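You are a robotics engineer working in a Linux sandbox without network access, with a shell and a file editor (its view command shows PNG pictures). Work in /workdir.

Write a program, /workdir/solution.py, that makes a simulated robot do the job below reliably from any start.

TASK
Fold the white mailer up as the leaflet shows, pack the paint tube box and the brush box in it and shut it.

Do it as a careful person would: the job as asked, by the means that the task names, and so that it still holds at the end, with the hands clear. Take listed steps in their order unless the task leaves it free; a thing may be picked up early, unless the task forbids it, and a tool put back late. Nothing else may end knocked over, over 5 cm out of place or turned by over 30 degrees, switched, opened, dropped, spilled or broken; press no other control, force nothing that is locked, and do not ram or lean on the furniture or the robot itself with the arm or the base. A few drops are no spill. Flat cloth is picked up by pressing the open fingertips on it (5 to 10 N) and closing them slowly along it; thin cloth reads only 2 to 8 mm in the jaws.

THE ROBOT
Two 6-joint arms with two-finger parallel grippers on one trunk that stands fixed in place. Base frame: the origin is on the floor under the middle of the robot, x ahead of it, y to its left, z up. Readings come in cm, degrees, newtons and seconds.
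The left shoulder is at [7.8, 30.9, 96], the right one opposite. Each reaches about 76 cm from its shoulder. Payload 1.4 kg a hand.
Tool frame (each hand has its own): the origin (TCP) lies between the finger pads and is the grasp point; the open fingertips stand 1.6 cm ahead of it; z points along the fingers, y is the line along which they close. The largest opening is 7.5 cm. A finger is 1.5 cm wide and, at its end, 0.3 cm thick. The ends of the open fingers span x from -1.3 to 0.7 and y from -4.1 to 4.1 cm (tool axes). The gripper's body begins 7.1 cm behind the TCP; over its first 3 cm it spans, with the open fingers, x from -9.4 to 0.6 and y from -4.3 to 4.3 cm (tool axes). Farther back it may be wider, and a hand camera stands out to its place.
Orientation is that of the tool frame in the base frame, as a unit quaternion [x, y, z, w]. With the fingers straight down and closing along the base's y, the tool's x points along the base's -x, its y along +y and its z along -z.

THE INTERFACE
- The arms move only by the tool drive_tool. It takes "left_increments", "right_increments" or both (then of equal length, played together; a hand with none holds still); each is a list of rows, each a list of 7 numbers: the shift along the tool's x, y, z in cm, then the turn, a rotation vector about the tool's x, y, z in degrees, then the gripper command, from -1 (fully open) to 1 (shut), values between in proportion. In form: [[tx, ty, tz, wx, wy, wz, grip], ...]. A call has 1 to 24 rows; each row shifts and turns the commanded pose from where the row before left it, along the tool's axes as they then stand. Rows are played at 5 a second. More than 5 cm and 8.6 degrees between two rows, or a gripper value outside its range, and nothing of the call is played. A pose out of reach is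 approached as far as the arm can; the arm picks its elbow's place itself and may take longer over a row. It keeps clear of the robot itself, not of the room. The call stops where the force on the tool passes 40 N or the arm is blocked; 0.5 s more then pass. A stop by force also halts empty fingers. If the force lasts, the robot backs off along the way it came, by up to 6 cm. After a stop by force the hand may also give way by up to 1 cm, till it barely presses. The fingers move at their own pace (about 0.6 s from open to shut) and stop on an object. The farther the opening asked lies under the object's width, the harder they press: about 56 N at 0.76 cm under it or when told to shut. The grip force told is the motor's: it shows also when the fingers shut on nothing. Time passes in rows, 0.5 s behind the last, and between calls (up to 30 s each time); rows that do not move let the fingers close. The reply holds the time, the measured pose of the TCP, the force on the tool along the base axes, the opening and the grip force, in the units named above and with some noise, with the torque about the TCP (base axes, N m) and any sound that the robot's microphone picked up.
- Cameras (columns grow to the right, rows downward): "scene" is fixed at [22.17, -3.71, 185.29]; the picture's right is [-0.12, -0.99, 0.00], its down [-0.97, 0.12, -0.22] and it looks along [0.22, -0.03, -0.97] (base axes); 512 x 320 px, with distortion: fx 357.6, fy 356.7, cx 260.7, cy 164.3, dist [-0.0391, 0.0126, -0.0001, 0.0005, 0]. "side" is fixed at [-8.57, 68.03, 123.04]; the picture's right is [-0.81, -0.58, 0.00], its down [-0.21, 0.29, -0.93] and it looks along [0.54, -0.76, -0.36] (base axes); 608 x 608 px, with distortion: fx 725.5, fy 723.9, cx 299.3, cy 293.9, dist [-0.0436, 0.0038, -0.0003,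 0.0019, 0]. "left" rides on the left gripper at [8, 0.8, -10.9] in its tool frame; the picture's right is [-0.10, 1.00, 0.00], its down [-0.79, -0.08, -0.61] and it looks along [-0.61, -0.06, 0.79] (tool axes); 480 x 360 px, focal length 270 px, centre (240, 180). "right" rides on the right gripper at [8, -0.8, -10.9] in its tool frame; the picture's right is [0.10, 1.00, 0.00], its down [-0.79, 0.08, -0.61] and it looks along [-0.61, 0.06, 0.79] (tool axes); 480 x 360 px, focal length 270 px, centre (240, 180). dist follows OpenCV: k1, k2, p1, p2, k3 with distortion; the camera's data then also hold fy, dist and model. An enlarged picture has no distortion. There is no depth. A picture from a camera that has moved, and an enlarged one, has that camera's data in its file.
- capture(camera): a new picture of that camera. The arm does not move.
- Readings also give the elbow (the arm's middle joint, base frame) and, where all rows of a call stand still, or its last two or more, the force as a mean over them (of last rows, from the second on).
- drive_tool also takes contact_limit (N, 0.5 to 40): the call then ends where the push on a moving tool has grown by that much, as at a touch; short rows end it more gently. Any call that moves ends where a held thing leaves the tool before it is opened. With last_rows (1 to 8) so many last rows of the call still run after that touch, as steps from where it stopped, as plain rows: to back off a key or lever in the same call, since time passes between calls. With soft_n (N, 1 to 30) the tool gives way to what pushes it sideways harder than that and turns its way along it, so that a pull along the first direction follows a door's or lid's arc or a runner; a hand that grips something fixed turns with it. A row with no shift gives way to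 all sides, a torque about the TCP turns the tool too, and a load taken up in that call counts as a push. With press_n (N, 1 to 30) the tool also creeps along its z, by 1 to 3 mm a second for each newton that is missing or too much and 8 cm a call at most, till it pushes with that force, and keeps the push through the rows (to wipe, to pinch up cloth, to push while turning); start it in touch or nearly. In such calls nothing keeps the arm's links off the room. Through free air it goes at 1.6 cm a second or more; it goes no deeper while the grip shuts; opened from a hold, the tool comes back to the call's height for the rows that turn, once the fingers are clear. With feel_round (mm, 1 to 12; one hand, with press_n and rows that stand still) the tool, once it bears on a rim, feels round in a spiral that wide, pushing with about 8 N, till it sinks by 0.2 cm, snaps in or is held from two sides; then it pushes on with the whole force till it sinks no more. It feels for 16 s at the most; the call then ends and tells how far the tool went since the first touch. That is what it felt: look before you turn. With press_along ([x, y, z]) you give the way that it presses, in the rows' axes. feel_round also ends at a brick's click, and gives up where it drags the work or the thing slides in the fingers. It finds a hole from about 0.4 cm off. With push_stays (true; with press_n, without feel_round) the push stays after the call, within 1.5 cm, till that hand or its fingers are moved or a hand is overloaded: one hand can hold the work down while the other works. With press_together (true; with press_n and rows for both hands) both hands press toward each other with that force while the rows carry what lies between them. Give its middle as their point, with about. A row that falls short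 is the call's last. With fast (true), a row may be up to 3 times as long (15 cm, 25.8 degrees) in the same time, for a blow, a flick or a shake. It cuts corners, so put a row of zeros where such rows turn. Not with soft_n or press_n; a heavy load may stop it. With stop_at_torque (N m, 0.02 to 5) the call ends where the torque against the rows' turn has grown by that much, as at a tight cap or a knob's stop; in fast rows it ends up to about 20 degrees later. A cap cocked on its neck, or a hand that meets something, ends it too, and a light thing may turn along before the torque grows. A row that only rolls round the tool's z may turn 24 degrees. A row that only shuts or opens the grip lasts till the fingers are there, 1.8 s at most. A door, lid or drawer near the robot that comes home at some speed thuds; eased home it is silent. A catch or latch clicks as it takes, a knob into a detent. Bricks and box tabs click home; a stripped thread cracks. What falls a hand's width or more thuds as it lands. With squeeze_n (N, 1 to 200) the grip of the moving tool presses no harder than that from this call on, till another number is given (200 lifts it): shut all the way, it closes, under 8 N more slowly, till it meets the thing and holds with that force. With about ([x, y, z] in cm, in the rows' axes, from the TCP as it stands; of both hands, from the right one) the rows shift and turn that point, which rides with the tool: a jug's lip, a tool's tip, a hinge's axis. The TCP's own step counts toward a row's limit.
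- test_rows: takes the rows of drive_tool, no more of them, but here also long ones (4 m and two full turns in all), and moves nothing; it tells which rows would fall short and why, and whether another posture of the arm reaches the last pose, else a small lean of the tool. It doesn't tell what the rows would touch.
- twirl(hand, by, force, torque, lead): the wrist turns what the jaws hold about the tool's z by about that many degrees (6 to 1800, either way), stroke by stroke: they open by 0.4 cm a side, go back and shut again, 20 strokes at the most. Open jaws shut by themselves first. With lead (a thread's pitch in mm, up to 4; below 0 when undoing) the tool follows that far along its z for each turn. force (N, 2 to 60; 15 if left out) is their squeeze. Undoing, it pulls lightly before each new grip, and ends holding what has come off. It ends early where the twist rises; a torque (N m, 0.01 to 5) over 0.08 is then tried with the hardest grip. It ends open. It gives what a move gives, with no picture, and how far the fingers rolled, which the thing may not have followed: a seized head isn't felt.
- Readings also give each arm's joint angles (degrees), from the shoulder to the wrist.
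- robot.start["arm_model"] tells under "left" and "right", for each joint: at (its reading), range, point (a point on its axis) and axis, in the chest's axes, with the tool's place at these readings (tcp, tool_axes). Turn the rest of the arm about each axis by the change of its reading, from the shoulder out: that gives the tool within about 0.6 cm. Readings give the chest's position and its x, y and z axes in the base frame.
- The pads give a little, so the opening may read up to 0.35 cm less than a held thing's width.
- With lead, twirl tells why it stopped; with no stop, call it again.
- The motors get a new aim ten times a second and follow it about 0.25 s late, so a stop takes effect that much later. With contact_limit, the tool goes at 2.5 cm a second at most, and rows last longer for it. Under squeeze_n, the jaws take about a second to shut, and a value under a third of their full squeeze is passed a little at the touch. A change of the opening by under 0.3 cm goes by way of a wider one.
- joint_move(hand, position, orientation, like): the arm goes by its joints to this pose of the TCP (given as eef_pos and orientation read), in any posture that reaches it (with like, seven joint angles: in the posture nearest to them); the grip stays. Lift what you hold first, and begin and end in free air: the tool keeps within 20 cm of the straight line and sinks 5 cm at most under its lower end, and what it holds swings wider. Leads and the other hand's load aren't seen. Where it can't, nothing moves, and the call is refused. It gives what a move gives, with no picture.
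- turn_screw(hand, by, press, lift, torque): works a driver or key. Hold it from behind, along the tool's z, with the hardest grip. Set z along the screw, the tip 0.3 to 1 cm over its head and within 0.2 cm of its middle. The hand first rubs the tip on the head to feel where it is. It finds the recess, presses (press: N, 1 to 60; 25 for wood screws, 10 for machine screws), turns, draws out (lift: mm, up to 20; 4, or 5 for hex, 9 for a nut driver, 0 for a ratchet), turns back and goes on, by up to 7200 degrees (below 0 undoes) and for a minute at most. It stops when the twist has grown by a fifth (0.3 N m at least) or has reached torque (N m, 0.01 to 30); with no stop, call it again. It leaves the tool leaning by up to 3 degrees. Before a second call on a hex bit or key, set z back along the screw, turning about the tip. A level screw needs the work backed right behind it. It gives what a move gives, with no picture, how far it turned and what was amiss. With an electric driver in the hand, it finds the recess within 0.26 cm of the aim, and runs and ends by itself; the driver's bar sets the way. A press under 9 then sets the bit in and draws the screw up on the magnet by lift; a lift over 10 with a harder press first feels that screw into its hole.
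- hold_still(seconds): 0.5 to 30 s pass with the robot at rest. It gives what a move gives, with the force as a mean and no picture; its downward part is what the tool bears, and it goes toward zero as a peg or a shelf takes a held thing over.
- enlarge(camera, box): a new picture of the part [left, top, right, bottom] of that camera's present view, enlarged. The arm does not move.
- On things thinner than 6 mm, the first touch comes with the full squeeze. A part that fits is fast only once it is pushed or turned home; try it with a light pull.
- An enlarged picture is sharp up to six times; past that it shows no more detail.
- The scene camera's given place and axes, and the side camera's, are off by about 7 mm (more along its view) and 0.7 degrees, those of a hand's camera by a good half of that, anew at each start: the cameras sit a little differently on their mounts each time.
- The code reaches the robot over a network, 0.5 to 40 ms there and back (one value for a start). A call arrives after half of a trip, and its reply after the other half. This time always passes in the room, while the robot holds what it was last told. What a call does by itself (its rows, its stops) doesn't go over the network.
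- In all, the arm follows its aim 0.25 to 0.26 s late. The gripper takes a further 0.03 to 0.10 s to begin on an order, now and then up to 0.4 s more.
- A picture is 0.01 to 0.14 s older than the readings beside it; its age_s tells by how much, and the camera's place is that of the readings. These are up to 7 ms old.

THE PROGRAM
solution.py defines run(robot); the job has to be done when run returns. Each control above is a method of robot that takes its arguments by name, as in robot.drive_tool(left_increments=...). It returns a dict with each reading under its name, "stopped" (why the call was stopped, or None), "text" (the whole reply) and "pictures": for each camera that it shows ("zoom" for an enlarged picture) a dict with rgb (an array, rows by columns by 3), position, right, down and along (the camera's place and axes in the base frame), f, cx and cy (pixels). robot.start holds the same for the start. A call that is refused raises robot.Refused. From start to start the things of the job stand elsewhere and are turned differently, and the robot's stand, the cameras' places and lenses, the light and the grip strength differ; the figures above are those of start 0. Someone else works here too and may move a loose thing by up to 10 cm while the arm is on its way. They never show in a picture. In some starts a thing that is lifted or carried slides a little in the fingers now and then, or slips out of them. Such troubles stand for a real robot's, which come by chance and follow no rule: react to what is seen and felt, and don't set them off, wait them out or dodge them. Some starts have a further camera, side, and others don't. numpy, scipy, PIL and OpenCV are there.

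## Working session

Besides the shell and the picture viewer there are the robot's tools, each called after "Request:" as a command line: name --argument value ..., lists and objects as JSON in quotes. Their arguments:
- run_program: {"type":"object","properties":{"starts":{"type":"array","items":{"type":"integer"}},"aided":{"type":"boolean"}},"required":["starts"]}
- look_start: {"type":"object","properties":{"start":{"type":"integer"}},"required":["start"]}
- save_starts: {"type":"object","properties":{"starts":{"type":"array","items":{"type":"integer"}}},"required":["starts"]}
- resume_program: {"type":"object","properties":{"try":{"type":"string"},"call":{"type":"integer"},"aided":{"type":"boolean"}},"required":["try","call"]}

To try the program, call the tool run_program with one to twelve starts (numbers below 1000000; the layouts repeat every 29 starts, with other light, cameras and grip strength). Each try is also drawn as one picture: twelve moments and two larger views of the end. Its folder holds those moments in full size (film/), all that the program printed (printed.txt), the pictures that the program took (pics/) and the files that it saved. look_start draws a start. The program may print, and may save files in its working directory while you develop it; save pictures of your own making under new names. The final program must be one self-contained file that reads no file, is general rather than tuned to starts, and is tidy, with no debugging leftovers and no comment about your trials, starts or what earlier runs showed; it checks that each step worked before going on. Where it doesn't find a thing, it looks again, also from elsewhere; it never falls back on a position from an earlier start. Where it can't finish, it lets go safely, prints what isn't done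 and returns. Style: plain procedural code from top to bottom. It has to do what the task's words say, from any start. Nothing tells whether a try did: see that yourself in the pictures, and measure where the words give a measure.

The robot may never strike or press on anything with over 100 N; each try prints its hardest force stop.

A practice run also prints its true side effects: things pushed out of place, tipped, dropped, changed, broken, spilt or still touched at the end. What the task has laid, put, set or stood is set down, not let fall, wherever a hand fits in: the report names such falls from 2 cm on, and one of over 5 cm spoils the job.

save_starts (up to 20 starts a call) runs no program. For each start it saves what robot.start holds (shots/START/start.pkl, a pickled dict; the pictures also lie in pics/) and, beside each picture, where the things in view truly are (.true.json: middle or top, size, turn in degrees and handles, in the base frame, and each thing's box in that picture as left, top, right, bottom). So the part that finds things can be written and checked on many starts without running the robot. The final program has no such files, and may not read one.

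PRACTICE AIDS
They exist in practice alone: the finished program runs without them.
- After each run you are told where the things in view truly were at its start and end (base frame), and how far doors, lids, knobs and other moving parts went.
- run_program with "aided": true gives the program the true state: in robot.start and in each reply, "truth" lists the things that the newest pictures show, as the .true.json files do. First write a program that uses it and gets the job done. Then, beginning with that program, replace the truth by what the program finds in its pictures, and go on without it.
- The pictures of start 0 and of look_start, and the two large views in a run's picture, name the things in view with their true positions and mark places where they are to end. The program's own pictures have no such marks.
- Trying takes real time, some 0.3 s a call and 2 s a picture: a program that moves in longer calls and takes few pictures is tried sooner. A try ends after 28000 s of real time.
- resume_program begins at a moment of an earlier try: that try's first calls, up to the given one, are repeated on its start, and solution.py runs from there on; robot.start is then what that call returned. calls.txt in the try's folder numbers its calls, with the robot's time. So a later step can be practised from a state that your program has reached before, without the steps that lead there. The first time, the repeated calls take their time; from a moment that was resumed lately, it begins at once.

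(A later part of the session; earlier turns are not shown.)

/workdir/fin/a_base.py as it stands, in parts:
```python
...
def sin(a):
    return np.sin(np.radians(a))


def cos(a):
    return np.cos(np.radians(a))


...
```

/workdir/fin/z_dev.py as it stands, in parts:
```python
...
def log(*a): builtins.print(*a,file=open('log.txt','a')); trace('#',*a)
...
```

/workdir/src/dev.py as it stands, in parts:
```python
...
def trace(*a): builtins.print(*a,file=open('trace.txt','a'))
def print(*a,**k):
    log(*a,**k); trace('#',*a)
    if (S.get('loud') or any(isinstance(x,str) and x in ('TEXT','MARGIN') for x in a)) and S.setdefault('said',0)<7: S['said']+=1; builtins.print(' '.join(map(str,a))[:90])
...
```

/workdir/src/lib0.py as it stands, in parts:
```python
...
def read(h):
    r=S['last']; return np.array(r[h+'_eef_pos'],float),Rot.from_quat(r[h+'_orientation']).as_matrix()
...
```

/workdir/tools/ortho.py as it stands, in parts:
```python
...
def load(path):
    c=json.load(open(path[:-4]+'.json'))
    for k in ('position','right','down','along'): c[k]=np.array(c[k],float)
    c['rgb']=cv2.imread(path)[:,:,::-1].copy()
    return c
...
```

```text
truly, at the end (base frame, cm): white mailer middle [38.2, 6.4, 74.1], turned -89.0 degrees; paint tube box middle [37.9, 5.8, 76.3], turned -94.0 degrees; white mailer inside top [38.6, 6.4, 74.3], turned -89.0 degrees; brush box middle [40.1, 7.4, 75.8], turned -94.0 degrees; white mailer left lid wing middle [38.3, 13.5, 81.0], turned to 94.1 degrees (shut 90.0, open 0.0); white mailer left wall top middle [38.1, 14.4, 79.1], turned to 81.1 degrees (shut 90.0, open 0.0); white mailer left outer wall middle [38.1, 14.8, 76.6], turned to 89.5 degrees (shut 90.0, open 0.0); white mailer left back ear middle [40.6, 14.5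, 76.4], turned to 89.3 degrees (shut 90.0, open 0.0); white mailer left inner wall middle [38.1, 14.1, 76.8], turned to 97.9 degrees (shut 90.0, open 0.0); white mailer right lid wing middle [38.4, -0.6, 81.0], turned to 94.5 degrees (shut 90.0, open 0.0); white mailer left front ear middle [35.3, 14.4, 76.6], turned to 89.3 degrees (shut 90.0, open 0.0); white mailer tuck flap middle [34.9, 6.4, 84.3], turned to 74.8 degrees (shut 90.0, open 0.0); white mailer right wall top middle [38.3, -1.6, 79.1], turned to 80.5 degrees (shut 90.0, open 0.0); white mailer lid middle [39.6, 6.4, 82.2], turned to 41.0 degrees (shut 90.0, open 0.0); white mailer right outer wall middle [38.3, -1.9, 76.6], turned to 89.5 degrees (shut 90.0, open 0.0); white mailer right front ear middle [35.5, -1.6, 76.6], turned to 89.3 degrees (shut 90.0, open 0.0)
truly, parts that move: white mailer front wall turns from 90 (shut) to 0 (open) degrees: 0 at the start, 0 to 145.2 on the way, 83.2 at the end; white mailer left front ear turns from 90 (shut) to 0 (open) degrees: -0 at the start, -19.6 to 172 on the way, 89.3 at the end; white mailer right front ear turns from 90 (shut) to 0 (open) degrees: -0 at the start, -7.5 to 172.1 on the way, 89.3 at the end; white mailer left outer wall turns from 90 (shut) to 0 (open) degrees: -0 at the start, -0 to 90.6 on the way, 89.5 at the end; white mailer left wall top turns from 90 (shut) to 0 (open) degrees: -0 at the start, -0 to 95.1 on the way, 81.1 at the end; white mailer left inner wall turns from 90 (shut) to 0 (open) degrees: -0 at the start, -0 to 116.6 on the way, 97.9 at the end; white mailer right outer wall turns from 90 (shut) to 0 (open) degrees: -0 at the start, -0.8 to 90.8 on the way, 89.5 at the end; white mailer right wall top turns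 from 90 (shut) to 0 (open) degrees: -0 at the start, -0 to 95.5 on the way, 80.5 at the end
Stopped: the left hand cannot reach its place. Not done: shut the lid

start 41: the program ran to its end; ended at 558 s after 371 calls; force stops 0; side effects: none; picture: runs/068_start41/film.png
truly, at the start (base frame, cm): white mailer middle [36.7, 13.3, 74.1], turned -117.0 degrees; paint tube box middle [50.5, -6.3, 76.0], turned -148.0 degrees; white mailer inside top [37.0, 13.1, 74.3], turned -117.0 degrees; brush box middle [52.7, 33.7, 75.5], turned -52.0 degrees; white mailer left front ear middle [35.2, 25.1, 74.1], turned to -0.0 degrees (shut 90.0, open 0.0); measuring jug middle [62.0, 80.0, 98.2], turned 100.0 degrees; white mailer left inner wall middle [44.1, 27.8, 74.1], turned to -0.0 degrees (shut 90.0, open 0.0); white mailer right inner wall middle [29.2, -1.2, 74.1], turned to 0.0 degrees (shut 90.0, open 0.0); white mailer left wall top middle [42.9, 25.4, 74.1], turned to -0.0 degrees (shut 90.0, open 0.0)
truly, at the end (base frame, cm): white mailer middle [40.1, 5.7, 74.1], turned -92.0 degrees; paint tube box middle [38.7, 4.8, 76.3], turned -93.0 degrees; white mailer inside top [40.5, 5.7, 74.3], turned -92.0 degrees; brush box middle [41.3, 6.1, 75.8], turned -94.0 degrees; white mailer left wall top middle [40.4, 13.8, 79.0], turned to 92.8 degrees (shut 90.0, open 0.0); white mailer right wall top middle [39.7, -2.3, 79.1], turned to 84.5 degrees (shut 90.0, open 0.0); white mailer left outer wall middle [40.4, 14.1, 76.6], turned to 89.4 degrees (shut 90.0, open 0.0); white mailer right outer wall middle [39.7, -2.6, 76.6], turned to 89.4 degrees (shut 90.0, open 0.0); white mailer left back ear middle [42.9, 13.6, 76.4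], turned to 89.3 degrees (shut 90.0, open 0.0); white mailer left inner wall middle [40.4, 13.4, 76.6], turned to 86.3 degrees (shut 90.0, open 0.0); white mailer right front ear middle [37.2, -2.2, 76.5], turned to 89.3 degrees (shut 90.0, open 0.0); white mailer left lid wing middle [40.5, 12.8, 77.1], turned to 93.1 degrees (shut 90.0, open 0.0); white mailer right inner wall middle [39.8, -1.9, 76.7], turned to 94.7 degrees (shut 90.0, open 0.0); white mailer right lid wing middle [39.9, -1.4, 77.1], turned to 92.4 degrees (shut 90.0, open 0.0); white mailer left front ear middle [37.8, 13.8, 76.5], turned to 89.3 degrees (shut 90.0, open 0.0); white mailer right back ear middle [42.2, -2.4, 76.4], turned to 89.3 degrees (shut 90.0, open 0.0)
truly, parts that move: white mailer left front ear turns from 90 (shut) to 0 (open) degrees: -0 at the start, -0.9 to 172 on the way, 89.3 at the end; white mailer left inner wall turns from 90 (shut) to 0 (open) degrees: -0 at the start, -0 to 108 on the way, 86.3 at the end; white mailer right inner wall turns from 90 (shut) to 0 (open) degrees: 0 at the start, 0 to 111.6 on the way, 94.7 at the end; white mailer left wall top turns from 90 (shut) to 0 (open) degrees: -0 at the start, -0 to 95.3 on the way, 92.8 at the end; white mailer front wall turns from 90 (shut) to 0 (open) degrees: 0 at the start, 0 to 140.2 on the way, 89.1 at the end; white mailer right front ear turns from 90 (shut) to 0 (open) degrees: -0 at the start, -7.6 to 172.1 on the way, 89.3 at the end; white mailer left outer wall turns from 90 (shut) to 0 (open) degrees: -0 at the start, -2.2 to 90.7 on the way, 89.4 at the end; white mailer right outer wall turns from 90 (shut) to 0 (open) degrees: -0 at the start, -0.1 to 90.5 on the way, 89.4 at the end
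147 FLAP MISSED fold_ear:6
The mailer is folded, packed and shut.

start 48: the program ran to its end; ended at 526 s after 334 calls; force stops 1, the hardest at 40 N; side effects: none; picture: runs/068_start48/film.png
truly, at the start (base frame, cm): white mailer middle [42.1, -0.9, 74.1], turned -69.0 degrees; paint tube box middle [58.7, -20.3, 76.0], turned -126.0 degrees; white mailer inside top [42.5, -0.8, 74.3], turned -69.0 degrees; brush box middle [64.0, 23.7, 75.5], turned -65.0 degrees; white mailer left inner wall middle [36.4, 14.3, 74.1], turned to -0.0 degrees (shut 90.0, open 0.0); white mailer left wall top middle [37.3, 11.8, 74.1], turned to -0.0 degrees (shut 90.0, open 0.0); white mailer left front ear middle [32.4, 5.9, 74.1], turned to -0.0 degrees (shut 90.0, open 0.0); white mailer left outer wall middle [38.3, 9.2, 74.1], turned to -0.0 degrees (shut 90.0, open 0.0); white mailer left back ear middle [44.9, 10.7, 74.1], turned to 0.0 degrees (shut 90.0, open 0.0); white mailer front wall middle [35.8, -3.3, 74.1], turned to 0.0 degrees (shut 90.0, open 0.0); white mailer left lid wing middle [51.7, 12.2, 74.1], turned to 0.0 degrees (shut 90.0, open 0.0); white mailer back wall middle [48.6, 1.5, 74.1], turned to -0.0 degrees (shut 90.0, open 0.0); white mailer lid middle [54.8, 3.9, 74.1], turned to -0.0 degrees (shut 90.0, open 0.0); white mailer right front ear middle [39.4, -12.5, 74.1], turned to -0.0 degrees (shut 90.0, open 0.0); white mailer right outer wall middle [45.9, -11.0, 74.1], turned to -0.0 degrees (shut 90.0, open 0.0); white mailer right inner wall middle [47.9, -16.1, 74.1], turned to 0.0 degrees (shut 90.0, open 0.0)
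truly, at the end (base frame, cm): white mailer middle [41.6, 6.1, 74.1], turned -92.0 degrees; paint tube box middle [39.8, 5.9, 76.3], turned -92.0 degrees; white mailer inside top [42.0, 6.1, 74.3], turned -92.0 degrees; brush box middle [42.8, 6.6, 75.8], turned -94.0 degrees; white mailer right wall top middle [41.3, -1.9, 79.1], turned to 79.7 degrees (shut 90.0, open 0.0); white mailer left wall top middle [41.8, 14.2, 79.1], turned to 84.1 degrees (shut 90.0, open 0.0); white mailer left outer wall middle [41.8, 14.5, 76.6], turned to 89.4 degrees (shut 90.0, open 0.0); white mailer right outer wall middle [41.3, -2.2, 76.6], turned to 89.5 degrees (shut 90.0, open 0.0); white mailer right inner wall middle [41.3, -1.5, 76.8], turned to 99.3 degrees (shut 90.0, open 0.0); white mailer left back ear middle [44.3, 14.1, 76.4], turned to 89.3 degrees (shut 90.0, open 0.0); white mailer left inner wall middle [41.8, 13.8, 76.7], turned to 95.0 degrees (shut 90.0, open 0.0); white mailer right front ear middle [38.8, -1.8, 76.5], turned to 89.3 degrees (shut 90.0, open 0.0); white mailer left lid wing middle [41.9, 13.3, 77.1], turned to 92.1 degrees (shut 90.0, open 0.0); white mailer right lid wing middle [41.5, -1.0, 77.1], turned to 92.2 degrees (shut 90.0, open 0.0); white mailer left front ear middle [39.2, 14.2, 76.5], turned to 89.3 degrees (shut 90.0, open 0.0); white mailer right back ear middle [43.8, -1.9, 76.4], turned to 89.3 degrees (shut 90.0, open 0.0)
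truly, parts that move: white mailer left inner wall turns from 90 (shut) to 0 (open) degrees: -0 at the start, -0 to 113 on the way, 95 at the end; white mailer left wall top turns from 90 (shut) to 0 (open) degrees: -0 at the start, -0 to 96.6 on the way, 84.1 at the end; white mailer left front ear turns from 90 (shut) to 0 (open) degrees: -0 at the start, -12.9 to 172 on the way, 89.3 at the end; white mailer left outer wall turns from 90 (shut) to 0 (open) degrees: -0 at the start, -0 to 90.6 on the way, 89.4 at the end; white mailer left back ear turns from 90 (shut) to 0 (open) degrees: 0 at the start, -1.1 to 172 on the way, 89.3 at the end; white mailer front wall turns from 90 (shut) to 0 (open) degrees: 0 at the start, 0 to 142.7 on the way, 89 at the end; white mailer left lid wing turns from 90 (shut) to 0 (open) degrees: 0 at the start, -3.2 to 172 on the way, 92.1 at the end; white mailer back wall turns from 90 (shut) to 0 (open) degrees: -0 at the start, -0 to 141.8 on the way, 91.4 at the end
41 scoop:20 TEXT ['stopped in row 3 (right hand): the force on the tool passed its limit a
The mailer is folded, packed and shut.

start 30: the program ran to its end; ended at 555 s after 350 calls; force stops 0; side effects: none; picture: runs/068_start30/film.png
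truly, at the start (base frame, cm): white mailer middle [46.3, 4.8, 74.1], turned -89.0 degrees; paint tube box middle [60.0, -15.5, 76.0], turned -118.0 degrees; white mailer inside top [46.7, 4.8, 74.3], turned -89.0 degrees; brush box middle [59.7, 21.8, 75.5], turned -52.0 degrees; white mailer left inner wall middle [46.1, 21.1, 74.1], turned to -0.0 degrees (shut 90.0, open 0.0); white mailer left wall top middle [46.2, 18.4, 74.1], turned to -0.0 degrees (shut 90.0, open 0.0)
truly, at the end (base frame, cm): white mailer middle [41.3, 6.1, 74.1], turned -89.0 degrees; paint tube box middle [39.6, 5.8, 76.3], turned -90.0 degrees; white mailer inside top [41.7, 6.2, 74.3], turned -89.0 degrees; brush box middle [42.2, 6.7, 74.9], turned -88.0 degrees; white mailer right wall top middle [41.4, -1.9, 79.1], turned to 85.2 degrees (shut 90.0, open 0.0); white mailer left wall top middle [41.1, 14.2, 79.1], turned to 80.9 degrees (shut 90.0, open 0.0); white mailer right outer wall middle [41.4, -2.2, 76.6], turned to 89.4 degrees (shut 90.0, open 0.0); white mailer left outer wall middle [41.1, 14.5, 76.6], turned to 89.5 degrees (shut 90.0, open 0.0); white mailer right lid wing middle [41.3, -1.0, 77.7], turned to 93.4 degrees (shut 90.0, open 0.0); white mailer left lid wing middle [41.0, 13.1, 77.7], turned to 97.7 degrees (shut 90.0, open 0.0); white mailer left inner wall middle [41.1, 13.8, 76.8], turned to 98.2 degrees (shut 90.0, open 0.0); white mailer right inner wall middle [41.4, -1.5, 76.7], turned to 93.9 degrees (shut 90.0, open 0.0); white mailer left back ear middle [43.6, 14.2, 76.4], turned to 89.3 degrees (shut 90.0, open 0.0); white mailer left front ear middle [38.6, 14.1, 76.5], turned to 89.3 degrees (shut 90.0, open 0.0); white mailer right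 back ear middle [43.9, -1.8, 76.4], turned to 89.3 degrees (shut 90.0, open 0.0); white mailer lid middle [41.3, 6.1, 79.4], turned to 83.7 degrees (shut 90.0, open 0.0)
truly, parts that move: white mailer left inner wall turns from 90 (shut) to 0 (open) degrees: -0 at the start, -0 to 108.8 on the way, 98.2 at the end; white mailer left wall top turns from 90 (shut) to 0 (open) degrees: -0 at the start, -0 to 97.9 on the way, 80.9 at the end; white mailer left front ear turns from 90 (shut) to 0 (open) degrees: -0 at the start, -0.9 to 172 on the way, 89.3 at the end; white mailer left outer wall turns from 90 (shut) to 0 (open) degrees: -0 at the start, -4.3 to 90.6 on the way, 89.5 at the end; white mailer right front ear turns from 90 (shut) to 0 (open) degrees: -0 at the start, -13.7 to 172 on the way, 89.3 at the end; white mailer front wall turns from 90 (shut) to 0 (open) degrees: 0 at the start, 0 to 143.1 on the way, 89.5 at the end; white mailer right inner wall turns from 90 (shut) to 0 (open) degrees: 0 at the start, 0 to 113 on the way, 93.9 at the end; white mailer right wall top turns from 90 (shut) to 0 (open) degrees: -0 at the start, -0 to 96.7 on the way, 85.2 at the end
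183 FLAP MISSED fold_ear:6
The mailer is folded, packed and shut.

start 34: the program ran to its end; ended at 529 s after 335 calls; force stops 0; side effects: none; picture: runs/068_start34/film.png
truly, at the start (base frame, cm): white mailer middle [37.4, 7.3, 74.1], turned -88.0 degrees; paint tube box middle [51.8, -10.6, 76.0], turned -152.0 degrees; white mailer inside top [37.8, 7.3, 74.3], turned -88.0 degrees; brush box middle [51.3, 28.3, 75.5], turned -32.0 degrees; white mailer left inner wall middle [36.8, 23.5, 74.1], turned to -0.0 degrees (shut 90.0, open 0.0); white mailer right inner wall middle [38.0, -9.0, 74.1], turned to 0.0 degrees (shut 90.0, open 0.0); white mailer left wall top middle [36.9, 20.8, 74.1], turned to -0.0 degrees (shut 90.0, open 0.0); top sink unit drawer middle [54.7, 88.1, 78.7], slid to 0.0 (shut 0.0, open 47.5); white mailer right wall top middle [37.9, -6.3, 74.1], turned to -0.0 degrees (shut 90.0, open 0.0)
truly, at the end (base frame, cm): white mailer middle [40.4, 6.1, 74.1], turned -89.0 degrees; paint tube box middle [38.7, 5.7, 76.3], turned -90.0 degrees; white mailer inside top [40.8, 6.1, 74.3], turned -89.0 degrees; brush box middle [41.2, 6.9, 75.8], turned -90.0 degrees; white mailer right wall top middle [40.6, -1.9, 79.1], turned to 84.4 degrees (shut 90.0, open 0.0); white mailer left wall top middle [40.3, 14.1, 79.1], turned to 86.5 degrees (shut 90.0, open 0.0); white mailer right outer wall middle [40.6, -2.3, 76.6], turned to 89.4 degrees (shut 90.0, open 0.0); white mailer right front ear middle [38.0, -2.0, 76.5], turned to 89.3 degrees (shut 90.0, open 0.0); white mailer left outer wall middle [40.2, 14.4, 76.6], turned to 89.4 degrees (shut 90.0, open 0.0); white mailer right inner wall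 middle [40.6, -1.6, 76.7], turned to 94.7 degrees (shut 90.0, open 0.0); white mailer right lid wing middle [40.7, -1.0, 77.1], turned to 93.7 degrees (shut 90.0, open 0.0); white mailer left back ear middle [42.8, 14.1, 76.4], turned to 89.3 degrees (shut 90.0, open 0.0); white mailer left inner wall middle [40.3, 13.7, 76.7], turned to 92.6 degrees (shut 90.0, open 0.0); white mailer left lid wing middle [40.4, 13.2, 77.1], turned to 92.8 degrees (shut 90.0, open 0.0); white mailer right back ear middle [43.1, -1.9, 76.4], turned to 89.3 degrees (shut 90.0, open 0.0); white mailer left front ear middle [37.7, 14.0, 76.5], turned to 89.3 degrees (shut 90.0, open 0.0)
truly, parts that move: white mailer left inner wall turns from 90 (shut) to 0 (open) degrees: -0 at the start, -0 to 108.2 on the way, 92.6 at the end; white mailer right inner wall turns from 90 (shut) to 0 (open) degrees: 0 at the start, 0 to 112.4 on the way, 94.7 at the end; white mailer left wall top turns from 90 (shut) to 0 (open) degrees: -0 at the start, -0 to 97.6 on the way, 86.5 at the end; top sink unit drawer slides from 0 (shut) to 475 (open) mm: 0 at the start, 0 to 0 on the way, 0 at the end; white mailer right wall top turns from 90 (shut) to 0 (open) degrees: -0 at the start, -0 to 96 on the way, 84.4 at the end; white mailer left front ear turns from 90 (shut) to 0 (open) degrees: -0 at the start, -1 to 172 on the way, 89.3 at the end; white mailer left outer wall turns from 90 (shut) to 0 (open) degrees: -0 at the start, -2.9 to 90.6 on the way, 89.4 at the end; white mailer front wall turns from 90 (shut) to 0 (open) degrees: 0 at the start, 0 to 142.3 on the way, 89.5 at the end
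The mailer is folded, packed and shut.

start 40: the program ran to its end; ended at 550 s after 353 calls; force stops 1, the hardest at 40 N; side effects: none; picture: runs/068_start40/film.png
truly, at the start (base frame, cm): white mailer middle [40.1, 12.0, 74.1], turned -112.0 degrees; paint tube box middle [55.3, -7.1, 76.0], turned -143.0 degrees; white mailer inside top [40.5, 11.9, 74.3], turned -112.0 degrees; brush box middle [61.0, 30.0, 75.5], turned -63.0 degrees; white mailer left front ear middle [37.5, 23.6, 74.1], turned to -0.0 degrees (shut 90.0, open 0.0); white mailer front wall middle [33.8, 14.6, 74.1], turned to 0.0 degrees (shut 90.0, open 0.0); white mailer left outer wall middle [44.1, 22.0, 74.1], turned to -0.0 degrees (shut 90.0, open 0.0); white mailer left wall top middle [45.1, 24.6, 74.1], turned to -0.0 degrees (shut 90.0, open 0.0); white mailer left inner wall middle [46.2, 27.1, 74.1], turned to -0.0 degrees (shut 90.0, open 0.0); white mailer right front ear middle [30.2, 5.4, 74.1], turned to -0.0 degrees (shut 90.0, open 0.0); white mailer left back ear middle [50.0, 18.7, 74.1], turned to 0.0 degrees (shut 90.0, open 0.0); white mailer back wall middle [46.5, 9.5, 74.1], turned to -0.0 degrees (shut 90.0, open 0.0); white mailer right outer wall middle [36.1, 2.0, 74.1], turned to -0.0 degrees (shut 90.0, open 0.0); white mailer right wall top middle [35.0, -0.6, 74.1], turned to -0.0 degrees (shut 90.0, open 0.0); white mailer left lid wing middle [56.0, 15.2, 74.1], turned to 0.0 degrees (shut 90.0, open 0.0); white mailer right back ear middle [42.6, 0.4, 74.1], turned to 0.0 degrees (shut 90.0, open 0.0)
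truly, at the end (base frame, cm): white mailer middle [40.5, 6.2, 74.1], turned -92.0 degrees; paint tube box middle [38.1, 5.9, 76.3], turned -87.0 degrees; white mailer inside top [40.9, 6.2, 74.3], turned -92.0 degrees; brush box middle [41.5, 6.9, 75.8], turned -93.0 degrees; white mailer right wall top middle [40.2, -1.8, 79.1], turned to 85.0 degrees (shut 90.0, open 0.0); white mailer left wall top middle [40.8, 14.2, 79.0], turned to 91.5 degrees (shut 90.0, open 0.0); white mailer right outer wall middle [40.2, -2.2, 76.6], turned to 89.4 degrees (shut 90.0, open 0.0); white mailer left outer wall middle [40.9, 14.5, 76.6], turned to 89.4 degrees (shut 90.0, open 0.0); white mailer right front ear middle [37.6, -1.7, 76.5], turned to 89.3 degrees (shut 90.0, open 0.0); white mailer right inner wall middle [40.2, -1.5, 76.7], turned to 94.2 degrees (shut 90.0, open 0.0); white mailer right lid wing middle [40.4, -0.9, 77.1], turned to 93.4 degrees (shut 90.0, open 0.0); white mailer left back ear middle [43.3, 14.1, 76.4], turned to 89.3 degrees (shut 90.0, open 0.0); white mailer left inner wall middle [40.8, 13.8, 76.7], turned to 87.6 degrees (shut 90.0, open 0.0); white mailer left lid wing middle [40.9, 13.3, 77.1], turned to 92.0 degrees (shut 90.0, open 0.0); white mailer right back ear middle [42.7, -1.9, 76.4], turned to 89.3 degrees (shut 90.0, open 0.0); white mailer left front ear middle [38.3, 14.3, 76.5], turned to 89.3 degrees (shut 90.0, open 0.0)
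truly, parts that move: white mailer left front ear turns from 90 (shut) to 0 (open) degrees: -0 at the start, -1 to 172 on the way, 89.3 at the end; white mailer front wall turns from 90 (shut) to 0 (open) degrees: 0 at the start, 0 to 141.5 on the way, 89.1 at the end; white mailer left outer wall turns from 90 (shut) to 0 (open) degrees: -0 at the start, -2.5 to 90.6 on the way, 89.4 at the end; white mailer left wall top turns from 90 (shut) to 0 (open) degrees: -0 at the start, -1.6 to 96.9 on the way, 91.5 at the end; white mailer left inner wall turns from 90 (shut) to 0 (open) degrees: -0 at the start, -0 to 108.7 on the way, 87.6 at the end; white mailer right front ear turns from 90 (shut) to 0 (open) degrees: -0 at the start, -10.3 to 172 on the way, 89.3 at the end; white mailer left back ear turns from 90 (shut) to 0 (open) degrees: 0 at the start, -10.7 to 172 on the way, 89.3 at the end; white mailer back wall turns from 90 (shut) to 0 (open) degrees: -0 at the start, -0 to 141.4 on the way, 91.4 at the end
254 pack:14 TEXT ['stopped in row 3 (right hand): the force on the tool passed its limit a
The mailer is folded, packed and shut.

start 42: the program ran to its end; ended at 546 s after 342 calls; force stops 0; side effects: none; picture: runs/068_start42/film.png
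truly, at the start (base frame, cm): white mailer middle [43.4, -4.2, 74.1], turned -83.0 degrees; paint tube box middle [49.8, -25.2, 76.0], turned -166.0 degrees; white mailer inside top [43.8, -4.1, 74.3], turned -83.0 degrees; brush box middle [56.5, 20.3, 75.5], turned -8.0 degrees; measuring jug middle [67.0, 65.0, 98.2], turned 100.0 degrees; top sink unit drawer middle [59.7, 78.1, 78.7], slid to 0.0 (shut 0.0, open 47.5); white mailer right inner wall middle [45.5, -20.3, 74.1], turned to 0.0 degrees (shut 90.0, open 0.0); white mailer right front ear middle [38.0, -14.8, 74.1], turned to -0.0 degrees (shut 90.0, open 0.0); white mailer right wall top middle [45.1, -17.6, 74.1], turned to -0.0 degrees (shut 90.0, open 0.0); white mailer left inner wall middle [41.4, 12.0, 74.1], turned to -0.0 degrees (shut 90.0, open 0.0)
truly, at the end (base frame, cm): white mailer middle [41.3, 5.9, 74.1], turned -95.0 degrees; paint tube box middle [39.5, 5.0, 76.3], turned -96.0 degrees; white mailer inside top [41.7, 5.9, 74.3], turned -95.0 degrees; brush box middle [42.9, 6.5, 75.8], turned -96.0 degrees; white mailer left wall top middle [42.0, 13.9, 79.1], turned to 82.8 degrees (shut 90.0, open 0.0); white mailer right wall top middle [40.6, -2.1, 79.1], turned to 80.1 degrees (shut 90.0, open 0.0); white mailer left outer wall middle [42.0, 14.2, 76.6], turned to 89.5 degrees (shut 90.0, open 0.0); white mailer right outer wall middle [40.6, -2.4, 76.6], turned to 89.5 degrees (shut 90.0, open 0.0); white mailer left inner wall middle [41.9, 13.5, 76.8], turned to 96.3 degrees (shut 90.0, open 0.0); white mailer left back ear middle [44.4, 13.7, 76.4], turned to 89.3 degrees (shut 90.0, open 0.0); white mailer left lid wing middle [42.0, 13.0, 77.1], turned to 93.9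 degrees (shut 90.0, open 0.0); white mailer right inner wall middle [40.7, -1.7, 76.8], turned to 98.9 degrees (shut 90.0, open 0.0); white mailer left front ear middle [39.4, 14.1, 76.5], turned to 89.3 degrees (shut 90.0, open 0.0); white mailer right front ear middle [38.1, -1.9, 76.5], turned to 89.3 degrees (shut 90.0, open 0.0); white mailer right lid wing middle [40.8, -1.2, 77.1], turned to 93.4 degrees (shut 90.0, open 0.0); white mailer right back ear middle [43.1, -2.3, 76.4], turned to 89.3 degrees (shut 90.0, open 0.0)
truly, parts that move: top sink unit drawer slides from 0 (shut) to 475 (open) mm: 0 at the start, 0 to 0 on the way, 0 at the end; white mailer right inner wall turns from 90 (shut) to 0 (open) degrees: 0 at the start, 0 to 109.8 on the way, 98.9 at the end; white mailer right front ear turns from 90 (shut) to 0 (open) degrees: -0 at the start, -1 to 172 on the way, 89.3 at the end; white mailer right wall top turns from 90 (shut) to 0 (open) degrees: -0 at the start, -0.2 to 94.9 on the way, 80.1 at the end; white mailer left inner wall turns from 90 (shut) to 0 (open) degrees: -0 at the start, -0 to 114.5 on the way, 96.3 at the end; white mailer right outer wall turns from 90 (shut) to 0 (open) degrees: -0 at the start, -1.9 to 90.6 on the way, 89.5 at the end; white mailer front wall turns from 90 (shut) to 0 (open) degrees: 0 at the start, 0 to 139.9 on the way, 89.1 at the end; white mailer left wall top turns from 90 (shut) to 0 (open) degrees: -0 at the start, -0 to 92.7 on the way, 82.8 at the end
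The mailer is folded, packed and shut.
```

```bash
cd /workdir; python3 - <<'E'
import re,glob,pickle,numpy as np
np.set_printoptions(precision=1,suppress=True)
for d in ['066_start%d'%s for s in (0,6,8,15,18)]+['068_start%d'%s for s in (14,36,45,41,48,34,40,42,30,60,33,32)]:
    L=open(f'runs/{d}/log.txt').read(); ih=re.findall(r'in hand \[(.*?)\]',L); out=[]; last=None
    for f in sorted(glob.glob(f'runs/{d}/d*.pkl')):
        if not re.search('pack10|pack17|fold_tuck3|fork_up',f): continue
        D=pickle.load(open(f,'rb')); T={t['name']:t for t in D['truth']}; m=T['white mailer']; a=np.radians(m['yaw']+90); R=np.array([[np.cos(a),-np.sin(a)],[np.sin(a),np.cos(a)]])
        b=T.get('brush box'); r=(np.array(b['centre'][:2])-m['centre'][:2])@R
        if not out: e=(D['S']['box'][0][:2]-m['centre'][:2])@R
        out.append('%.1f,%.1f'%tuple(r))
    print(d[9:],'seen v',ih[0].split()[1],'| brush u,v',' '.join(out),'y%d t%d'%(b['yaw']-m['yaw'],b['tilt']))
E
```

```text
0 seen v -0.3 | brush u,v 0.8,0.2 1.5,0.2 1.6,0.2 1.6,0.2 1.5,0.2 1.6,0.2 y0 t90
6 seen v -0.4 | brush u,v 0.3,-0.0 1.1,0.6 1.1,0.6 1.1,0.6 1.2,0.6 1.2,0.5 y-1 t90
8 seen v -0.7 | brush u,v 0.8,-0.2 1.2,0.6 1.2,0.6 1.2,0.6 1.2,0.6 1.3,0.7 y1 t90
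15 seen v -0.1 | brush u,v 1.0,0.5 1.5,0.5 1.5,0.5 1.5,0.5 1.5,0.6 1.4,0.6 y0 t90
18 seen v 0.1 | brush u,v 1.0,1.2 1.5,0.8 1.5,0.8 1.5,0.8 1.4,0.9 1.4,0.8 y1 t90
14 seen v -0.3 | brush u,v 0.6,0.5 1.0,0.5 1.0,0.5 1.0,0.5 0.9,0.5 0.9,0.5 y-1 t90
36 seen v -0.1 | brush u,v 0.3,0.2 1.3,0.4 1.3,0.4 1.3,0.4 1.3,0.4 1.2,0.4 y-2 t90
45 seen v -0.4 | brush u,v 0.6,0.3 1.2,0.8 1.2,0.8 1.2,0.8 1.1,0.8 1.0,0.8 y0 t90
41 seen v -0.1 | brush u,v 0.4,0.3 1.4,0.3 1.4,0.3 1.4,0.3 1.3,0.4 1.3,0.4 y0 t90
48 seen v -0. | brush u,v 0.5,0.4 1.3,0.3 1.4,0.3 1.4,0.3 1.4,0.3 1.4,0.3 y-2 t90
34 seen v -0.5 | brush u,v 0.4,0.2 1.1,0.7 1.1,0.7 1.1,0.7 1.0,0.6 1.0,0.6 y0 t90
40 seen v -0.4 | brush u,v 1.1,0.3 1.6,0.7 1.6,0.7 1.1,0.7 1.1,0.7 1.1,0.7 y0 t90
42 seen v -0.3 | brush u,v 1.0,0.3 1.6,0.6 1.6,0.6 1.6,0.6 1.5,0.6 1.6,0.6 y-1 t90
30 seen v -0.5 | brush u,v 1.0,0.5 1.0,0.7 1.0,0.7 1.0,0.7 1.0,0.7 1.0,0.7 y1 t0
60 seen v 0. | brush u,v 0.8,1.4 1.3,1.2 1.3,1.2 1.3,1.2 1.3,1.2 1.3,1.2 y0 t90
33 seen v 0.2 | brush u,v 0.6,0.8 1.2,0.5 1.2,0.5 1.2,0.5 1.1,0.5 1.1,0.6 y0 t90
32 seen v -0.2 | brush u,v 0.9,0.2 1.4,1.0 1.4,1.0 1.4,1.0 1.5,1.0 1.5,1.0 y-1 t90
```

```bash
cd /workdir; for s in 60 33; do echo "--- $s"; awk '/fork_upright_lid:11/{p=1} p' runs/068_start$s/trace.txt | sed -E 's/ [LR](be|fe|in|out|top)=[0-9-]+//g; s/ l \[[^]]*\] e/ le/; s/ g[0-9.]+ r/ r/' | cut -c1-175 | head -24; done
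```

```text
--- 60
# 352 fork_upright_lid:11 sc 114/0 moved [ 0.1 -0.2] e [-0.8 -0.2] -0.9 | back=92 front=81 Lwing=93 lid=16 Rwing=93 tuck=106 @43.7 6.5 y-6 t0
353 fork_upright_lid:12 le[ 0.   0.3 -0.1] F[2 0 0] r [ 0.8  3.6 11.8] e[ 0.9  0.1 -0.1] F[2 1 2] g3.77 | back=92 front=81 Lwing=93 lid=16 Rwing=93 tuck=106 @43.7 6.5 y-6 t0
forked [ 17.6 100.8]
354 lower_lid:11 le[-0.1  0.2 -0. ] F[ 2  1 -1] r [-0.   3.4 11.2] e[0.7 0.  0.1] F[1 1 4] g3.41 | back=92 front=81 Lwing=93 lid=22 Rwing=93 tuck=114 @43.7 6.4 y-6 t0
forked [ 24.8 107.6]
355 lower_lid:11 le[-0.1  0.2 -0.2] F[1 1 0] r [-0.6  3.2 10.3] e[ 0.8 -0.2  0. ] F[0 2 5] g3.28 | back=92 front=81 Lwing=93 lid=28 Rwing=93 tuck=124 @43.6 6.3 y-7 t0
forked [ 31.8 116.7]
356 lower_lid:11 le[-0.   0.2  0. ] F[-1  1  0] r [-1.1  3.1  9.8] e[ 0.8 -0.2  0.2] F[-1  1  4] g3.24 | back=92 front=81 Lwing=93 lid=35 Rwing=93 tuck=124 @43.6 6.3 y-7 t0
forked [ 38.1 116.8]
357 lower_lid:11 le[ 0.2  0.2 -0.1] F[-1  0  1] r [-1.6  3.1  9. ] e[ 0.8 -0.3  0.1] F[-1  3  5] g3.27 | back=92 front=81 Lwing=93 lid=42 Rwing=93 tuck=125 @43.6 6.3 y-7 t0
forked [ 45.9 117.2]
358 lower_lid:11 le[ 0.   0.1 -0.1] F[0 0 0] r [-2.2  3.1  8. ] e[ 0.7 -0.3  0. ] F[0 1 5] g3.26 | back=92 front=81 Lwing=93 lid=52 Rwing=93 tuck=125 @43.6 6.3 y-7 t0
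forked [ 55.4 116.8]
359 lower_lid:11 le[ 0.1  0.1 -0. ] F[ 0 -1  0] r [-2.1  2.8  6.5] e[ 1.3 -0.6  0.4] F[-1  0  5] g3.27 | back=92 front=81 Lwing=93 lid=65 Rwing=93 tuck=127 @44.2 5.9 y-7 t0
forked [ 65.2 126.3]
360 lower_lid:12 le[ 0.1  0.1 -0. ] F[0 0 0] r [-2.8  2.8  7.3] e[ 2.1 -0.   0.6] F[ 1 -1  4] g5.56 | back=92 front=81 Lwing=92 lid=65 Rwing=93 tuck=96 @44.0 5.8 y-7 t0
361 lower_lid:13 le[ 0.1  0.1 -0. ] F[ 1  0 -1] r [-2.8  3.1  6.8] e[2.2 0.3 1.3] F[ 2 -1 11] g5.56 | back=92 front=81 Lwing=92 lid=65 Rwing=93 tuck=96 @44.0 5.8 y-7 t0
# 364 shut_lid:4 sc 50/0 moved [ 0.1 -0.6] e [-0.9 -0.1] -1.0 | back=92 front=81 Lwing=92 lid=65 Rwing=93 tuck=96 @44.0 5.8 y-7 t0
365 square_front:2 le[ 0.1  0.3 -0. ] F[-1  0  1] r [-3.9  3.5  6. ] e[1.4 0.7 1.5] F[2 1 8] g6.27 | back=92 front=81 Lwing=92 lid=65 Rwing=93 tuck=96 @43.6 5.7 y-6 t0
# 366 square_front:3 TEXT ['stopped in row 8 (right hand): the held thing left the tool; the commanded pose is now the measured one']
367 square_front:3 le[-1.1 -0.1 -0.3] F[4 1 0] r [-2.4  3.4  6.6] e[1.3 0.6 1.7] F[-2  1 11] g2.80 | back=92 front=92 Lwing=91 lid=66 Rwing=93 tuck=136 @43.6 6.0 y-5 t0
369 square_front:7 le[-0.3 -0.1  0. ] F[-3 -2  1] r [-3.9  3.2  7.1] e[1.1 0.3 0.6] F[1 0 2] g5.60 | back=92 front=85 Lwing=90 lid=67 Rwing=93 tuck=100 @42.1 6.0 y-2 t0
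370 square_front:9 le[-0.6 -0.2  0. ] F[ 2  0 -1] r [-5.  -5.3 14. ] e[-0.  -0.1 -0.4] F[1 0 0] g5.62 | Lwing=90 lid=39 Rwing=93 tuck=80 @41.3 5.8 y-1 t0
371 shut_lid:6 le[0.1 0.  0.1] F[2 0 0] r [ -0.4 -17.4  12.2] e[-0.4 -0.4 -0.3] F[-2  0  0] g7.47 | Lwing=90 Rwing=93 @41.3 5.8 y-1 t0
--- 33
# 330 fork_upright_lid:11 sc 107/1 moved [-0.1 -0. ] e [-0.1  0.1] 0.7 | back=92 front=85 Lwing=101 lid=16 Rwing=93 tuck=108 @40.0 6.7 y-9 t0
331 fork_upright_lid:12 le[0.1 0.  0. ] F[ 2  1 -1] r [ 0.9  3.4 11.5] e[ 1.   0.  -0.3] F[0 0 2] g3.81 | back=92 front=85 Lwing=101 lid=16 Rwing=93 tuck=107 @40.0 6.7 y-9 t0
forked [ 16.3 107.2]
332 lower_lid:11 le[ 0.1  0.1 -0. ] F[1 0 0] r [ 0.1  3.3 10.7] e[ 0.6 -0.  -0.6] F[ 0 -1  3] g3.34 | back=92 front=85 Lwing=101 lid=23 Rwing=93 tuck=119 @39.7 6.8 y-8 t0
forked [ 27.1 115.8]
333 lower_lid:11 le[ 0.1 -0.   0.1] F[ 0  0 -1] r [-0.5  3.1  9.8] e[ 1.  -0.2 -0.3] F[1 2 3] g3.55 | back=92 front=85 Lwing=98 lid=26 Rwing=93 tuck=128 @39.4 6.8 y-8 t0
forked [ 32.7 121.3]
334 lower_lid:11 le[0.1 0.  0.1] F[2 0 0] r [-0.7  3.1  9.6] e[ 1.3 -0.3  0.1] F[2 1 2] g3.31 | back=92 front=85 Lwing=98 lid=23 Rwing=93 tuck=135 @38.9 6.8 y-9 t0
forked [ 35.7 124.5]
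335 lower_lid:11 le[ 0.1 -0.   0.1] F[0 0 0] r [-1.5  2.8  8.9] e[ 0.8 -0.5 -0.3] F[1 1 3] g3.58 | back=92 front=85 Lwing=98 lid=20 Rwing=93 tuck=129 @37.7 6.9 y-9 t0
forked [ 43.9 117.5]
# 336 lower_lid:11 TEXT ['stopped in row 2 (right hand): the held thing left the tool; the commanded pose is now the measured one']
337 lower_lid:11 le[-0.   0.1 -0.1] F[ 1  0 -1] r [-2.6  2.5  7.8] e[ 0.2 -0.8 -0.4] F[0 1 3] g3.47 | back=92 front=85 Lwing=98 lid=26 Rwing=93 tuck=130 @36.5 6.8 y-5 t0
forked [ 58.5 108. ]
338 lower_lid:11 le[-0.2 -0.1  0. ] F[ 0 -1  0] r [-2.6  2.5  6.7] e[ 0.8 -0.8  0.5] F[-1 -1  5] g3.38 | back=92 front=85 Lwing=98 lid=44 Rwing=93 tuck=132 @36.9 6.9 y-5 t0
forked [ 65.1 118.3]
339 lower_lid:12 le[-0.2 -0.1  0. ] F[0 1 0] r [-2.6  3.5  8.7] e[2.2 0.7 2. ] F[ 0 -2 10] g5.61 | back=92 front=85 Lwing=98 lid=19 Rwing=93 tuck=90 @37.9 6.9 y0 t0
340 lower_lid:13 le[-0.2 -0.1  0. ] F[0 0 0] r [-2.1  3.6  8.3] e[2.9 0.7 2.8] F[ 0 -4 16] g5.69 | back=92 front=85 Lwing=98 lid=34 Rwing=93 tuck=88 @38.0 6.9 y0 t11
# 343 shut_lid:4 sc 62/1 moved [-1.9  0.3] e [0.  0.2] -0.2 | back=92 front=85 Lwing=98 lid=34 Rwing=93 tuck=88 @38.0 6.9 y0 t11
# 344 square_front:2 TEXT ['stopped in row 6 (right hand): the arm was blocked; the commanded pose is now the measured one']
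# 345 square_front:2 TEXT ['stopped in row 12 (right hand): the arm was blocked; the commanded pose is now the measured one']
345 square_front:2 le[0. 0. 0.] F[ 1  1 -1] r [-2.8  3.7  7.4] e[0. 0. 0.] F[1 0 2] g6.19 | back=92 front=85 Lwing=98 lid=34 Rwing=93 tuck=81 @36.5 6.7 y10 t0
346 square_front:3 le[-1.9 -0.1 -0.2] F[1 1 0] r [-1.   3.4  7.7] e[2.7 0.6 2.9] F[-2  1 11] g4.18 | back=92 front=85 Lwing=98 lid=29 Rwing=93 tuck=94 @36.6 7.0 y2 t1
348 square_front:7 le[ 0.2 -0.1  0.1] F[ 1 -1 -1] r [-2.1  3.7  8.8] e[2.8 0.9 2.3] F[ 1 -2  5] g5.68 | back=92 front=85 Lwing=98 lid=22 Rwing=93 tuck=74 @36.8 6.3 y9 t0
```

```bash
cd /workdir; cat > tools/ll.py <<'E'
import sys,re,numpy as np
for d in sys.argv[1:]:
    out=[];x0=None;est=''
    for l in open(d+'/trace.txt'):
        if l.startswith('forked'): continue
        m=re.match(r'\d+ (fork_upright_lid|lower_lid|fork_sprung_lid):(\d+) .*\|(.*)@(\S+) (\S+) y(\S+) t(\d+)',l)
        if m:
            T=dict(x.split('=') for x in m[3].split()); x0=x0 or float(m[4])
            if m[1]=='lower_lid' or m[2] in('7','12'): out.append('%s/%s:%.1f'%(T.get('lid','?'),T.get('tuck','?'),float(m[4])-x0)); w=T.get('Lwing'),T.get('Rwing')
    print(d.split('start')[1],*out,*w)
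E
python3 tools/ll.py runs/066_start{0,6,8,15,18} runs/068_start* | sed 's/:-0\./:-./g; s/:0\./:./g; s/:-\.0/:0/g; s/:\.0/:0/g'; grep -B3 -A2 "force on the tool" runs/068_start40/trace.txt | sed -E 's/ l \[.* r \[/ r [/; s/\|.*@/@/' | cut -c1-140;  for s in 48 33; do grep -B1 -A2 "force on the tool" runs/068_start$s/trace.txt | cut -c1-170; done
```

```text
0 17/93:0 17/93:0 27/97:-.1 33/101:-.1 48/101:.4 58/100:.6 65/101:.7 69/101:.8 92/88:.7 92/88:.7 94 94
6 16/101:0 16/101:0 25/110:0 35/118:0 41/125:0 48/124:0 62/121:.5 68/122:.7 92/88:.7 92/88:.7 94 93
8 19/95:0 20/95:.1 32/98:.1 48/101:.1 60/100:.9 68/101:1.0 69/107:1.3 92/88:1.1 92/88:1.1 93 94
15 19/95:0 18/98:0 27/107:-.2 37/119:-.2 46/124:.1 53/117:.3 66/121:.3 68/120:.4 92/88:.4 92/88:.4 93 93
18 16/93:0 17/93:0 26/99:0 38/107:.1 47/109:.1 58/109:.3 70/110:.6 89/90:.6 92/88:.6 93 92
14 21/97:0 20/98:0 28/102:0 40/107:0 52/107:.1 64/106:.4 70/108:.6 92/88:.6 92/88:.6 93 94
30 19/93:0 19/94:0 30/96:0 44/99:0 60/99:.4 69/105:1.2 83/94:1.0 83/94:1.0 94 93
32 16/97:0 16/98:0 25/103:0 38/109:.1 44/115:.2 52/114:.2 62/112:.3 67/116:.3 67/98:.4 67/96:.3 94 95
33 17/103:0 16/107:0 23/119:-.3 26/128:-.6 23/135:-1.1 20/129:-2.3 26/130:-3.5 44/132:-3.1 19/90:-2.1 34/88:-2.0 98 93
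34 14/95:0 15/96:0 24/100:-.1 38/104:.1 51/116:.2 63/118:.4 66/121:.6 92/88:.5 92/88:.5 93 94
36 22/92:0 22/93:0 27/99:0 40/111:0 54/112:.3 66/112:.7 68/113:1.1 92/88:1.0 92/88:1.0 94 94
40 18/95:0 18/95:0 28/105:-.1 38/109:-.1 49/108:.2 62/106:.3 69/104:.5 92/88:.4 92/88:.4 92 94
41 17/92:0 16/93:0 26/101:0 38/112:-.1 48/115:.1 58/114:.4 69/114:.6 86/92:.6 92/88:.6 93 92
42 14/100:0 14/100:0 21/115:-.3 28/121:-.5 38/122:-.5 49/122:-.3 59/120:.4 68/119:.4 92/88:.3 92/88:.3 94 93
45 14/94:0 15/95:.2 24/101:.2 36/106:.2 48/106:.4 62/106:.8 70/103:1.2 87/91:1.1 92/88:1.1 93 94
48 15/97:0 15/98:0 24/104:-.1 35/109:-.1 49/113:.2 61/112:.5 69/112:1.0 92/88:.9 92/88:.9 92 92
60 12/106:0 16/106:.1 22/114:.1 28/124:0 35/124:0 42/125:0 52/125:0 65/127:.6 65/96:.4 65/96:.4 92 93
# in hand [-0.1 -0.4 -0.5] [array([ 0.1, -0.5, -0.2])]
252 pack:12 r [-0.6  0.3  3.9] e[ 0.7 -0.   2.4] F[-3 -3 16] g3.87 @38.9 -1.6 y-6 t0
253 pack:13 r [-0.5  0.4  3.8] e[0.8 0.1 2.9] F[-4 -5 18] g3.90 @38.9 -1.6 y-6 t0
# 254 pack:14 TEXT ['stopped in row 3 (right hand): the force on the tool passed its limit at 40 N (the readings are from after the']
255 pack:14 r [-1.3  0.3  0.6] e[-0.  -0.1 -0.4] F[1 0 1] g4.79 @38.3 -1.6 y-8 t0
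256 pack:16 r [ -1.3 -16.    9.8] e[ 0.  -0.  -0.1] F[1 1 0] g4.81 @38.3 -1.6 y-8 t0
40 scoop:19 l [1.1 6.3 0.4] e[-0.1  0.3  0.2] F[-2  2 14] g3.99 r [  2.1 -18.5   2. ] e[ 0.3 -0.1  0.4] F[-4  2  0] g3.00 | Rin=1 Rtop=1 @42.1 -0.9 y21 t0
# 41 scoop:20 TEXT ['stopped in row 3 (right hand): the force on the tool passed its limit at 40 N (the readings are from after the']
42 scoop:20 l [1.3 6.3 0.4] e[0.1 0.3 0.2] F[-1  3 15] g4.02 r [  2.  -17.2   0.5] e[0.1 0.  0.1] F[ 2 -4  2] g3.03 | Rin=1 Rtop=1 @42.2 -1.0 y21 t0
43 scoop:22 l [1.3 6.3 0.4] e[0.1 0.3 0.2] F[-2  3 16] g4.02 r [  2.2 -16.8   2.5] e[-0.1  0.2 -0.1] F[ 1 -3  0] g3.03 | Rin=4 Rout=7 Rtop=4 @42.2 -1.0 y21 t0
39 slide_blank:7 l [-2.2  6.2  0.5] e[-0.4  0.2  0.2] F[-3  6 18] g3.99 r [-1.9 -6.1  0.5] e[-0.1 -0.1  0.3] F[-2 -3 13] g4.00 |  @32.0 8.4 y10 t0
# 40 slide_blank:9 TEXT ['stopped in row 4 (left hand): the force on the tool passed its limit at 40 N (the readings are from after the ']
# 41 slide_blank:9 TEXT ['stopped in row 7 (left hand): the force on the tool passed its limit at 40 N (the readings are from after the ']
41 slide_blank:9 l [ 1.  14.   0.6] e[0. 0. 0.] F[0 1 4] g3.99 r [1.  1.  0.8] e[0. 0. 0.] F[-1 -1  0] g4.01 |  @32.3 6.6 y9 t0
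42 slide_blank:10 l [-1.7  5.8  0.9] e[ 0.1 -0.2 -0.1] F[-1  1  1] g3.99 r [-1.7 -6.   0.9] e[ 0.1  0.  -0.1] F[1 1 0] g4.01 |  @32.2 4.9 y11 t0
```

```bash
cd /workdir; python3 tools/ff.py runs/068_start* | sort -s -k1,1 > /tmp/ff.txt; grep -E " g0\.[012]" /tmp/ff.txt; echo; grep "^fe" /tmp/ff.txt | grep -vE " g0\.[012]" | awk '!s[$2]++' | head -5| cut -c1-150; grep -A1 SLID runs/068_start*/log.txt | grep moved | sed 's/.*start//; s/log.txt.*moved//' | cut -c1-70; grep -h "lower_lid:13 l" runs/068_start*/trace.txt | sed -E 's/.* r \[[^]]*\] (e[^]]*\]).* (lid=[0-9]+).*/\1 \2/' | tr '\n' ';'; grep " item " runs/068_start{40,30}/log.txt | grep -B1 -m2 False | cut -c15-140;  grep " item l" runs/068_start30/log.txt | cut -c1-120
```

```text
be 30 Lbe g0.00 (-1.1 .6 .4)?/0 i(-.4 .3 .2)4/0 (-.2 .1 .3)24/87 (-.9 .6 .1)24/87 i(-.6 .4 .2)33/87 (-1.6 .7 .3)14/87 i(-1.1 .6 .3)14/90 (-.4 .7 -.2)13/92 (.1 .3 -.5)13/92
be 60 Lbe g0.25 (-.8 .1 1.1)8/86 i(-.3 -.1 1.3)18/88 ( .1 .5)-3/85 (.4 -.4 .0)-3/85 i(0 -.1 .3)-3/85 ( -.1 -.1)-3/85 (.2 .5 -.1)?/87 (0 .2 -.1)-3/87
be 60 Lbe g0.23 (0 0 .2)?/87 (.1 .1 .4)?/87 (.5 -.4 -.3)?/87 i(-.1 -.1 .5)?/87 (.1 -.2 -.1)?/87 (.1 .5 .1)?/86 (-.1 .2 .3)?/86
fe 41 Rfe g0.00 (-1.2 .2 -.7)32/96 i(-.7 .2 -.5)32/96 (-.2 -.6 .5)22/96 i(-.1 -.5 .5)21/96 (-.9 .1 -.1)19/99 i(-.7 .2 -.3)19/99 (-1.4 .1 -.3)14/98 i(-1.1 0 -.2)14/100 (-.3 .2 .0)14/84 (-.2 .2 .1)14/83

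fe 14 Rfe g0.50 (-.1  -.1)58/93 (.6 .2 .3)76/82 i(-.2 .1 .0)71/82 (-.3 .1 -.1)89/82 (-.5 .2 -.1)114/82 i(-.1  0)115/82 ( .4 -.1)172/87 (-.1 .3 .1)94/8
fe 30 Rfe g0.50 (-.2 .1 .1)51/94 (.2 .2 .1)70/86 ( .1 .2)85/84 (-.2 0 .2)113/83 (-.1 .4 -.2)172/90 (-.1  -.1)93/85
fe 32 Lfe g0.45 (0 -.1 .0)60/93 (.7 .2 .1)73/83 i(0 0 .1)70/83 (-.2  -.1)86/84 (-.3 .3 -.1)106/83 i( -.1 -.1)110/83 (-.2 .5 -.4)172/88 ( .1 -.2)93/86
fe 33 Lfe g0.51 (-.6 -.1 -.3)49/92 i(-.2  -.1)55/92 (.7 -.2 .1)79/81 i(.2 -.1 .1)76/81 (-.1 0 -.1)90/82 (-.3 .1 -.2)115/82 (.1 .3 -.3)172/89 (-.1 .2 -
fe 34 Rfe g0.50 (-.5 .3 -.1)45/94 i(-.2 -.1 -.1)57/94 (1.2 -.6 .8)89/81 i(-.3  .1)74/80 (-.1 -.1 .0)92/83 (-.2 .1 -.1)114/83 (-.1 .5 -.2)172/90 (0 .1 
14/ [0.7 1.6] e [ 0.4 -0.2] 0.4 |  @30.1 3.8 y-10 t0
32/ [2.5 3.8] e [ 0.5 -0.3] -0.6 |  @42.1 2.1 y-6 t0
33/ [2.  6.8] e [-0.1 -0.1] 0.2 |  @32.2 4.9 y11 t0
40/ [0.5 1.6] e [-0.2 -0.2] 0.7 |  @38.7 3.8 y-12 t0
41/ [0.5 4.6] e [0.5 0.6] 0.0 |  @34.0 6.0 y-15 t0
45/ [2.  3.5] e [ 0.1 -0. ] 1.1 |  @39.9 1.5 y-11 t0
60/ [0.9 3. ] e [-0.8 -0.3] -0.8 |  @44.2 1.3 y-9 t0
e[ 0.2 -0.4 -0.2] lid=92;e[0.9 0.2 0.7] lid=83;e[2.5 0.4 1.2] lid=67;e[2.9 0.7 2.8] lid=34;e[-0.2 -0.3 -0.3] lid=92;e[ 0.1 -0.5 -0.5] lid=92;e[ 0.  -0.3 -0.3] lid=92;e[-0.2 -0.4 -0.5] lid=92;e[-0.2 -0.6 -0.3] lid=92;e[ 0.1 -0.5 -0.5] lid=92;e[ 0.2 -0.2 -0.2] lid=92;e[2.2 0.3 1.3] lid=65;40/log.txt:241 search_item:5 item r scene None ([50.6, -31.2, 74.6], -167.0, 180)
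40/log.txt:242 search_item:5 item r right (array([ 49.5, -31.7]), 12, False) ([50.6, -31.2, 74.6], -167.0, 180)
40/log.txt:244 sight_item:9 item r right (array([ 50.2, -31.8]), 13, False) ([50.6, -31.2, 74.6], -167.0, 180)
11 clear_table:5 item l scene (array([59.8, 21.9]), -52, True) ([59.7, 21.8, 75.5], -52.0, 90)
13 sight_item:9 item l left (array([59.9, 21.6]), -52, True) ([59.7, 21.8, 75.5], -52.0, 90)
22 sight_item:9 item l left (array([53.8, 38.7]), 0, True) ([53.6, 38.3, 75.5], 0.0, 90)
220 sight_item:9 item l left (array([53.7, 38.7]), 0, True) ([53.6, 38.3, 75.5], 0.0, 90)
228 search_item:5 item l scene (array([42.5, 17.9]), -89, False) ([42.3, 17.8, 74.6], -88.0, 0)
230 sight_item:9 item l left (array([42.4, 17.9]), -88, False) ([42.3, 17.8, 74.6], -88.0, 0)
```

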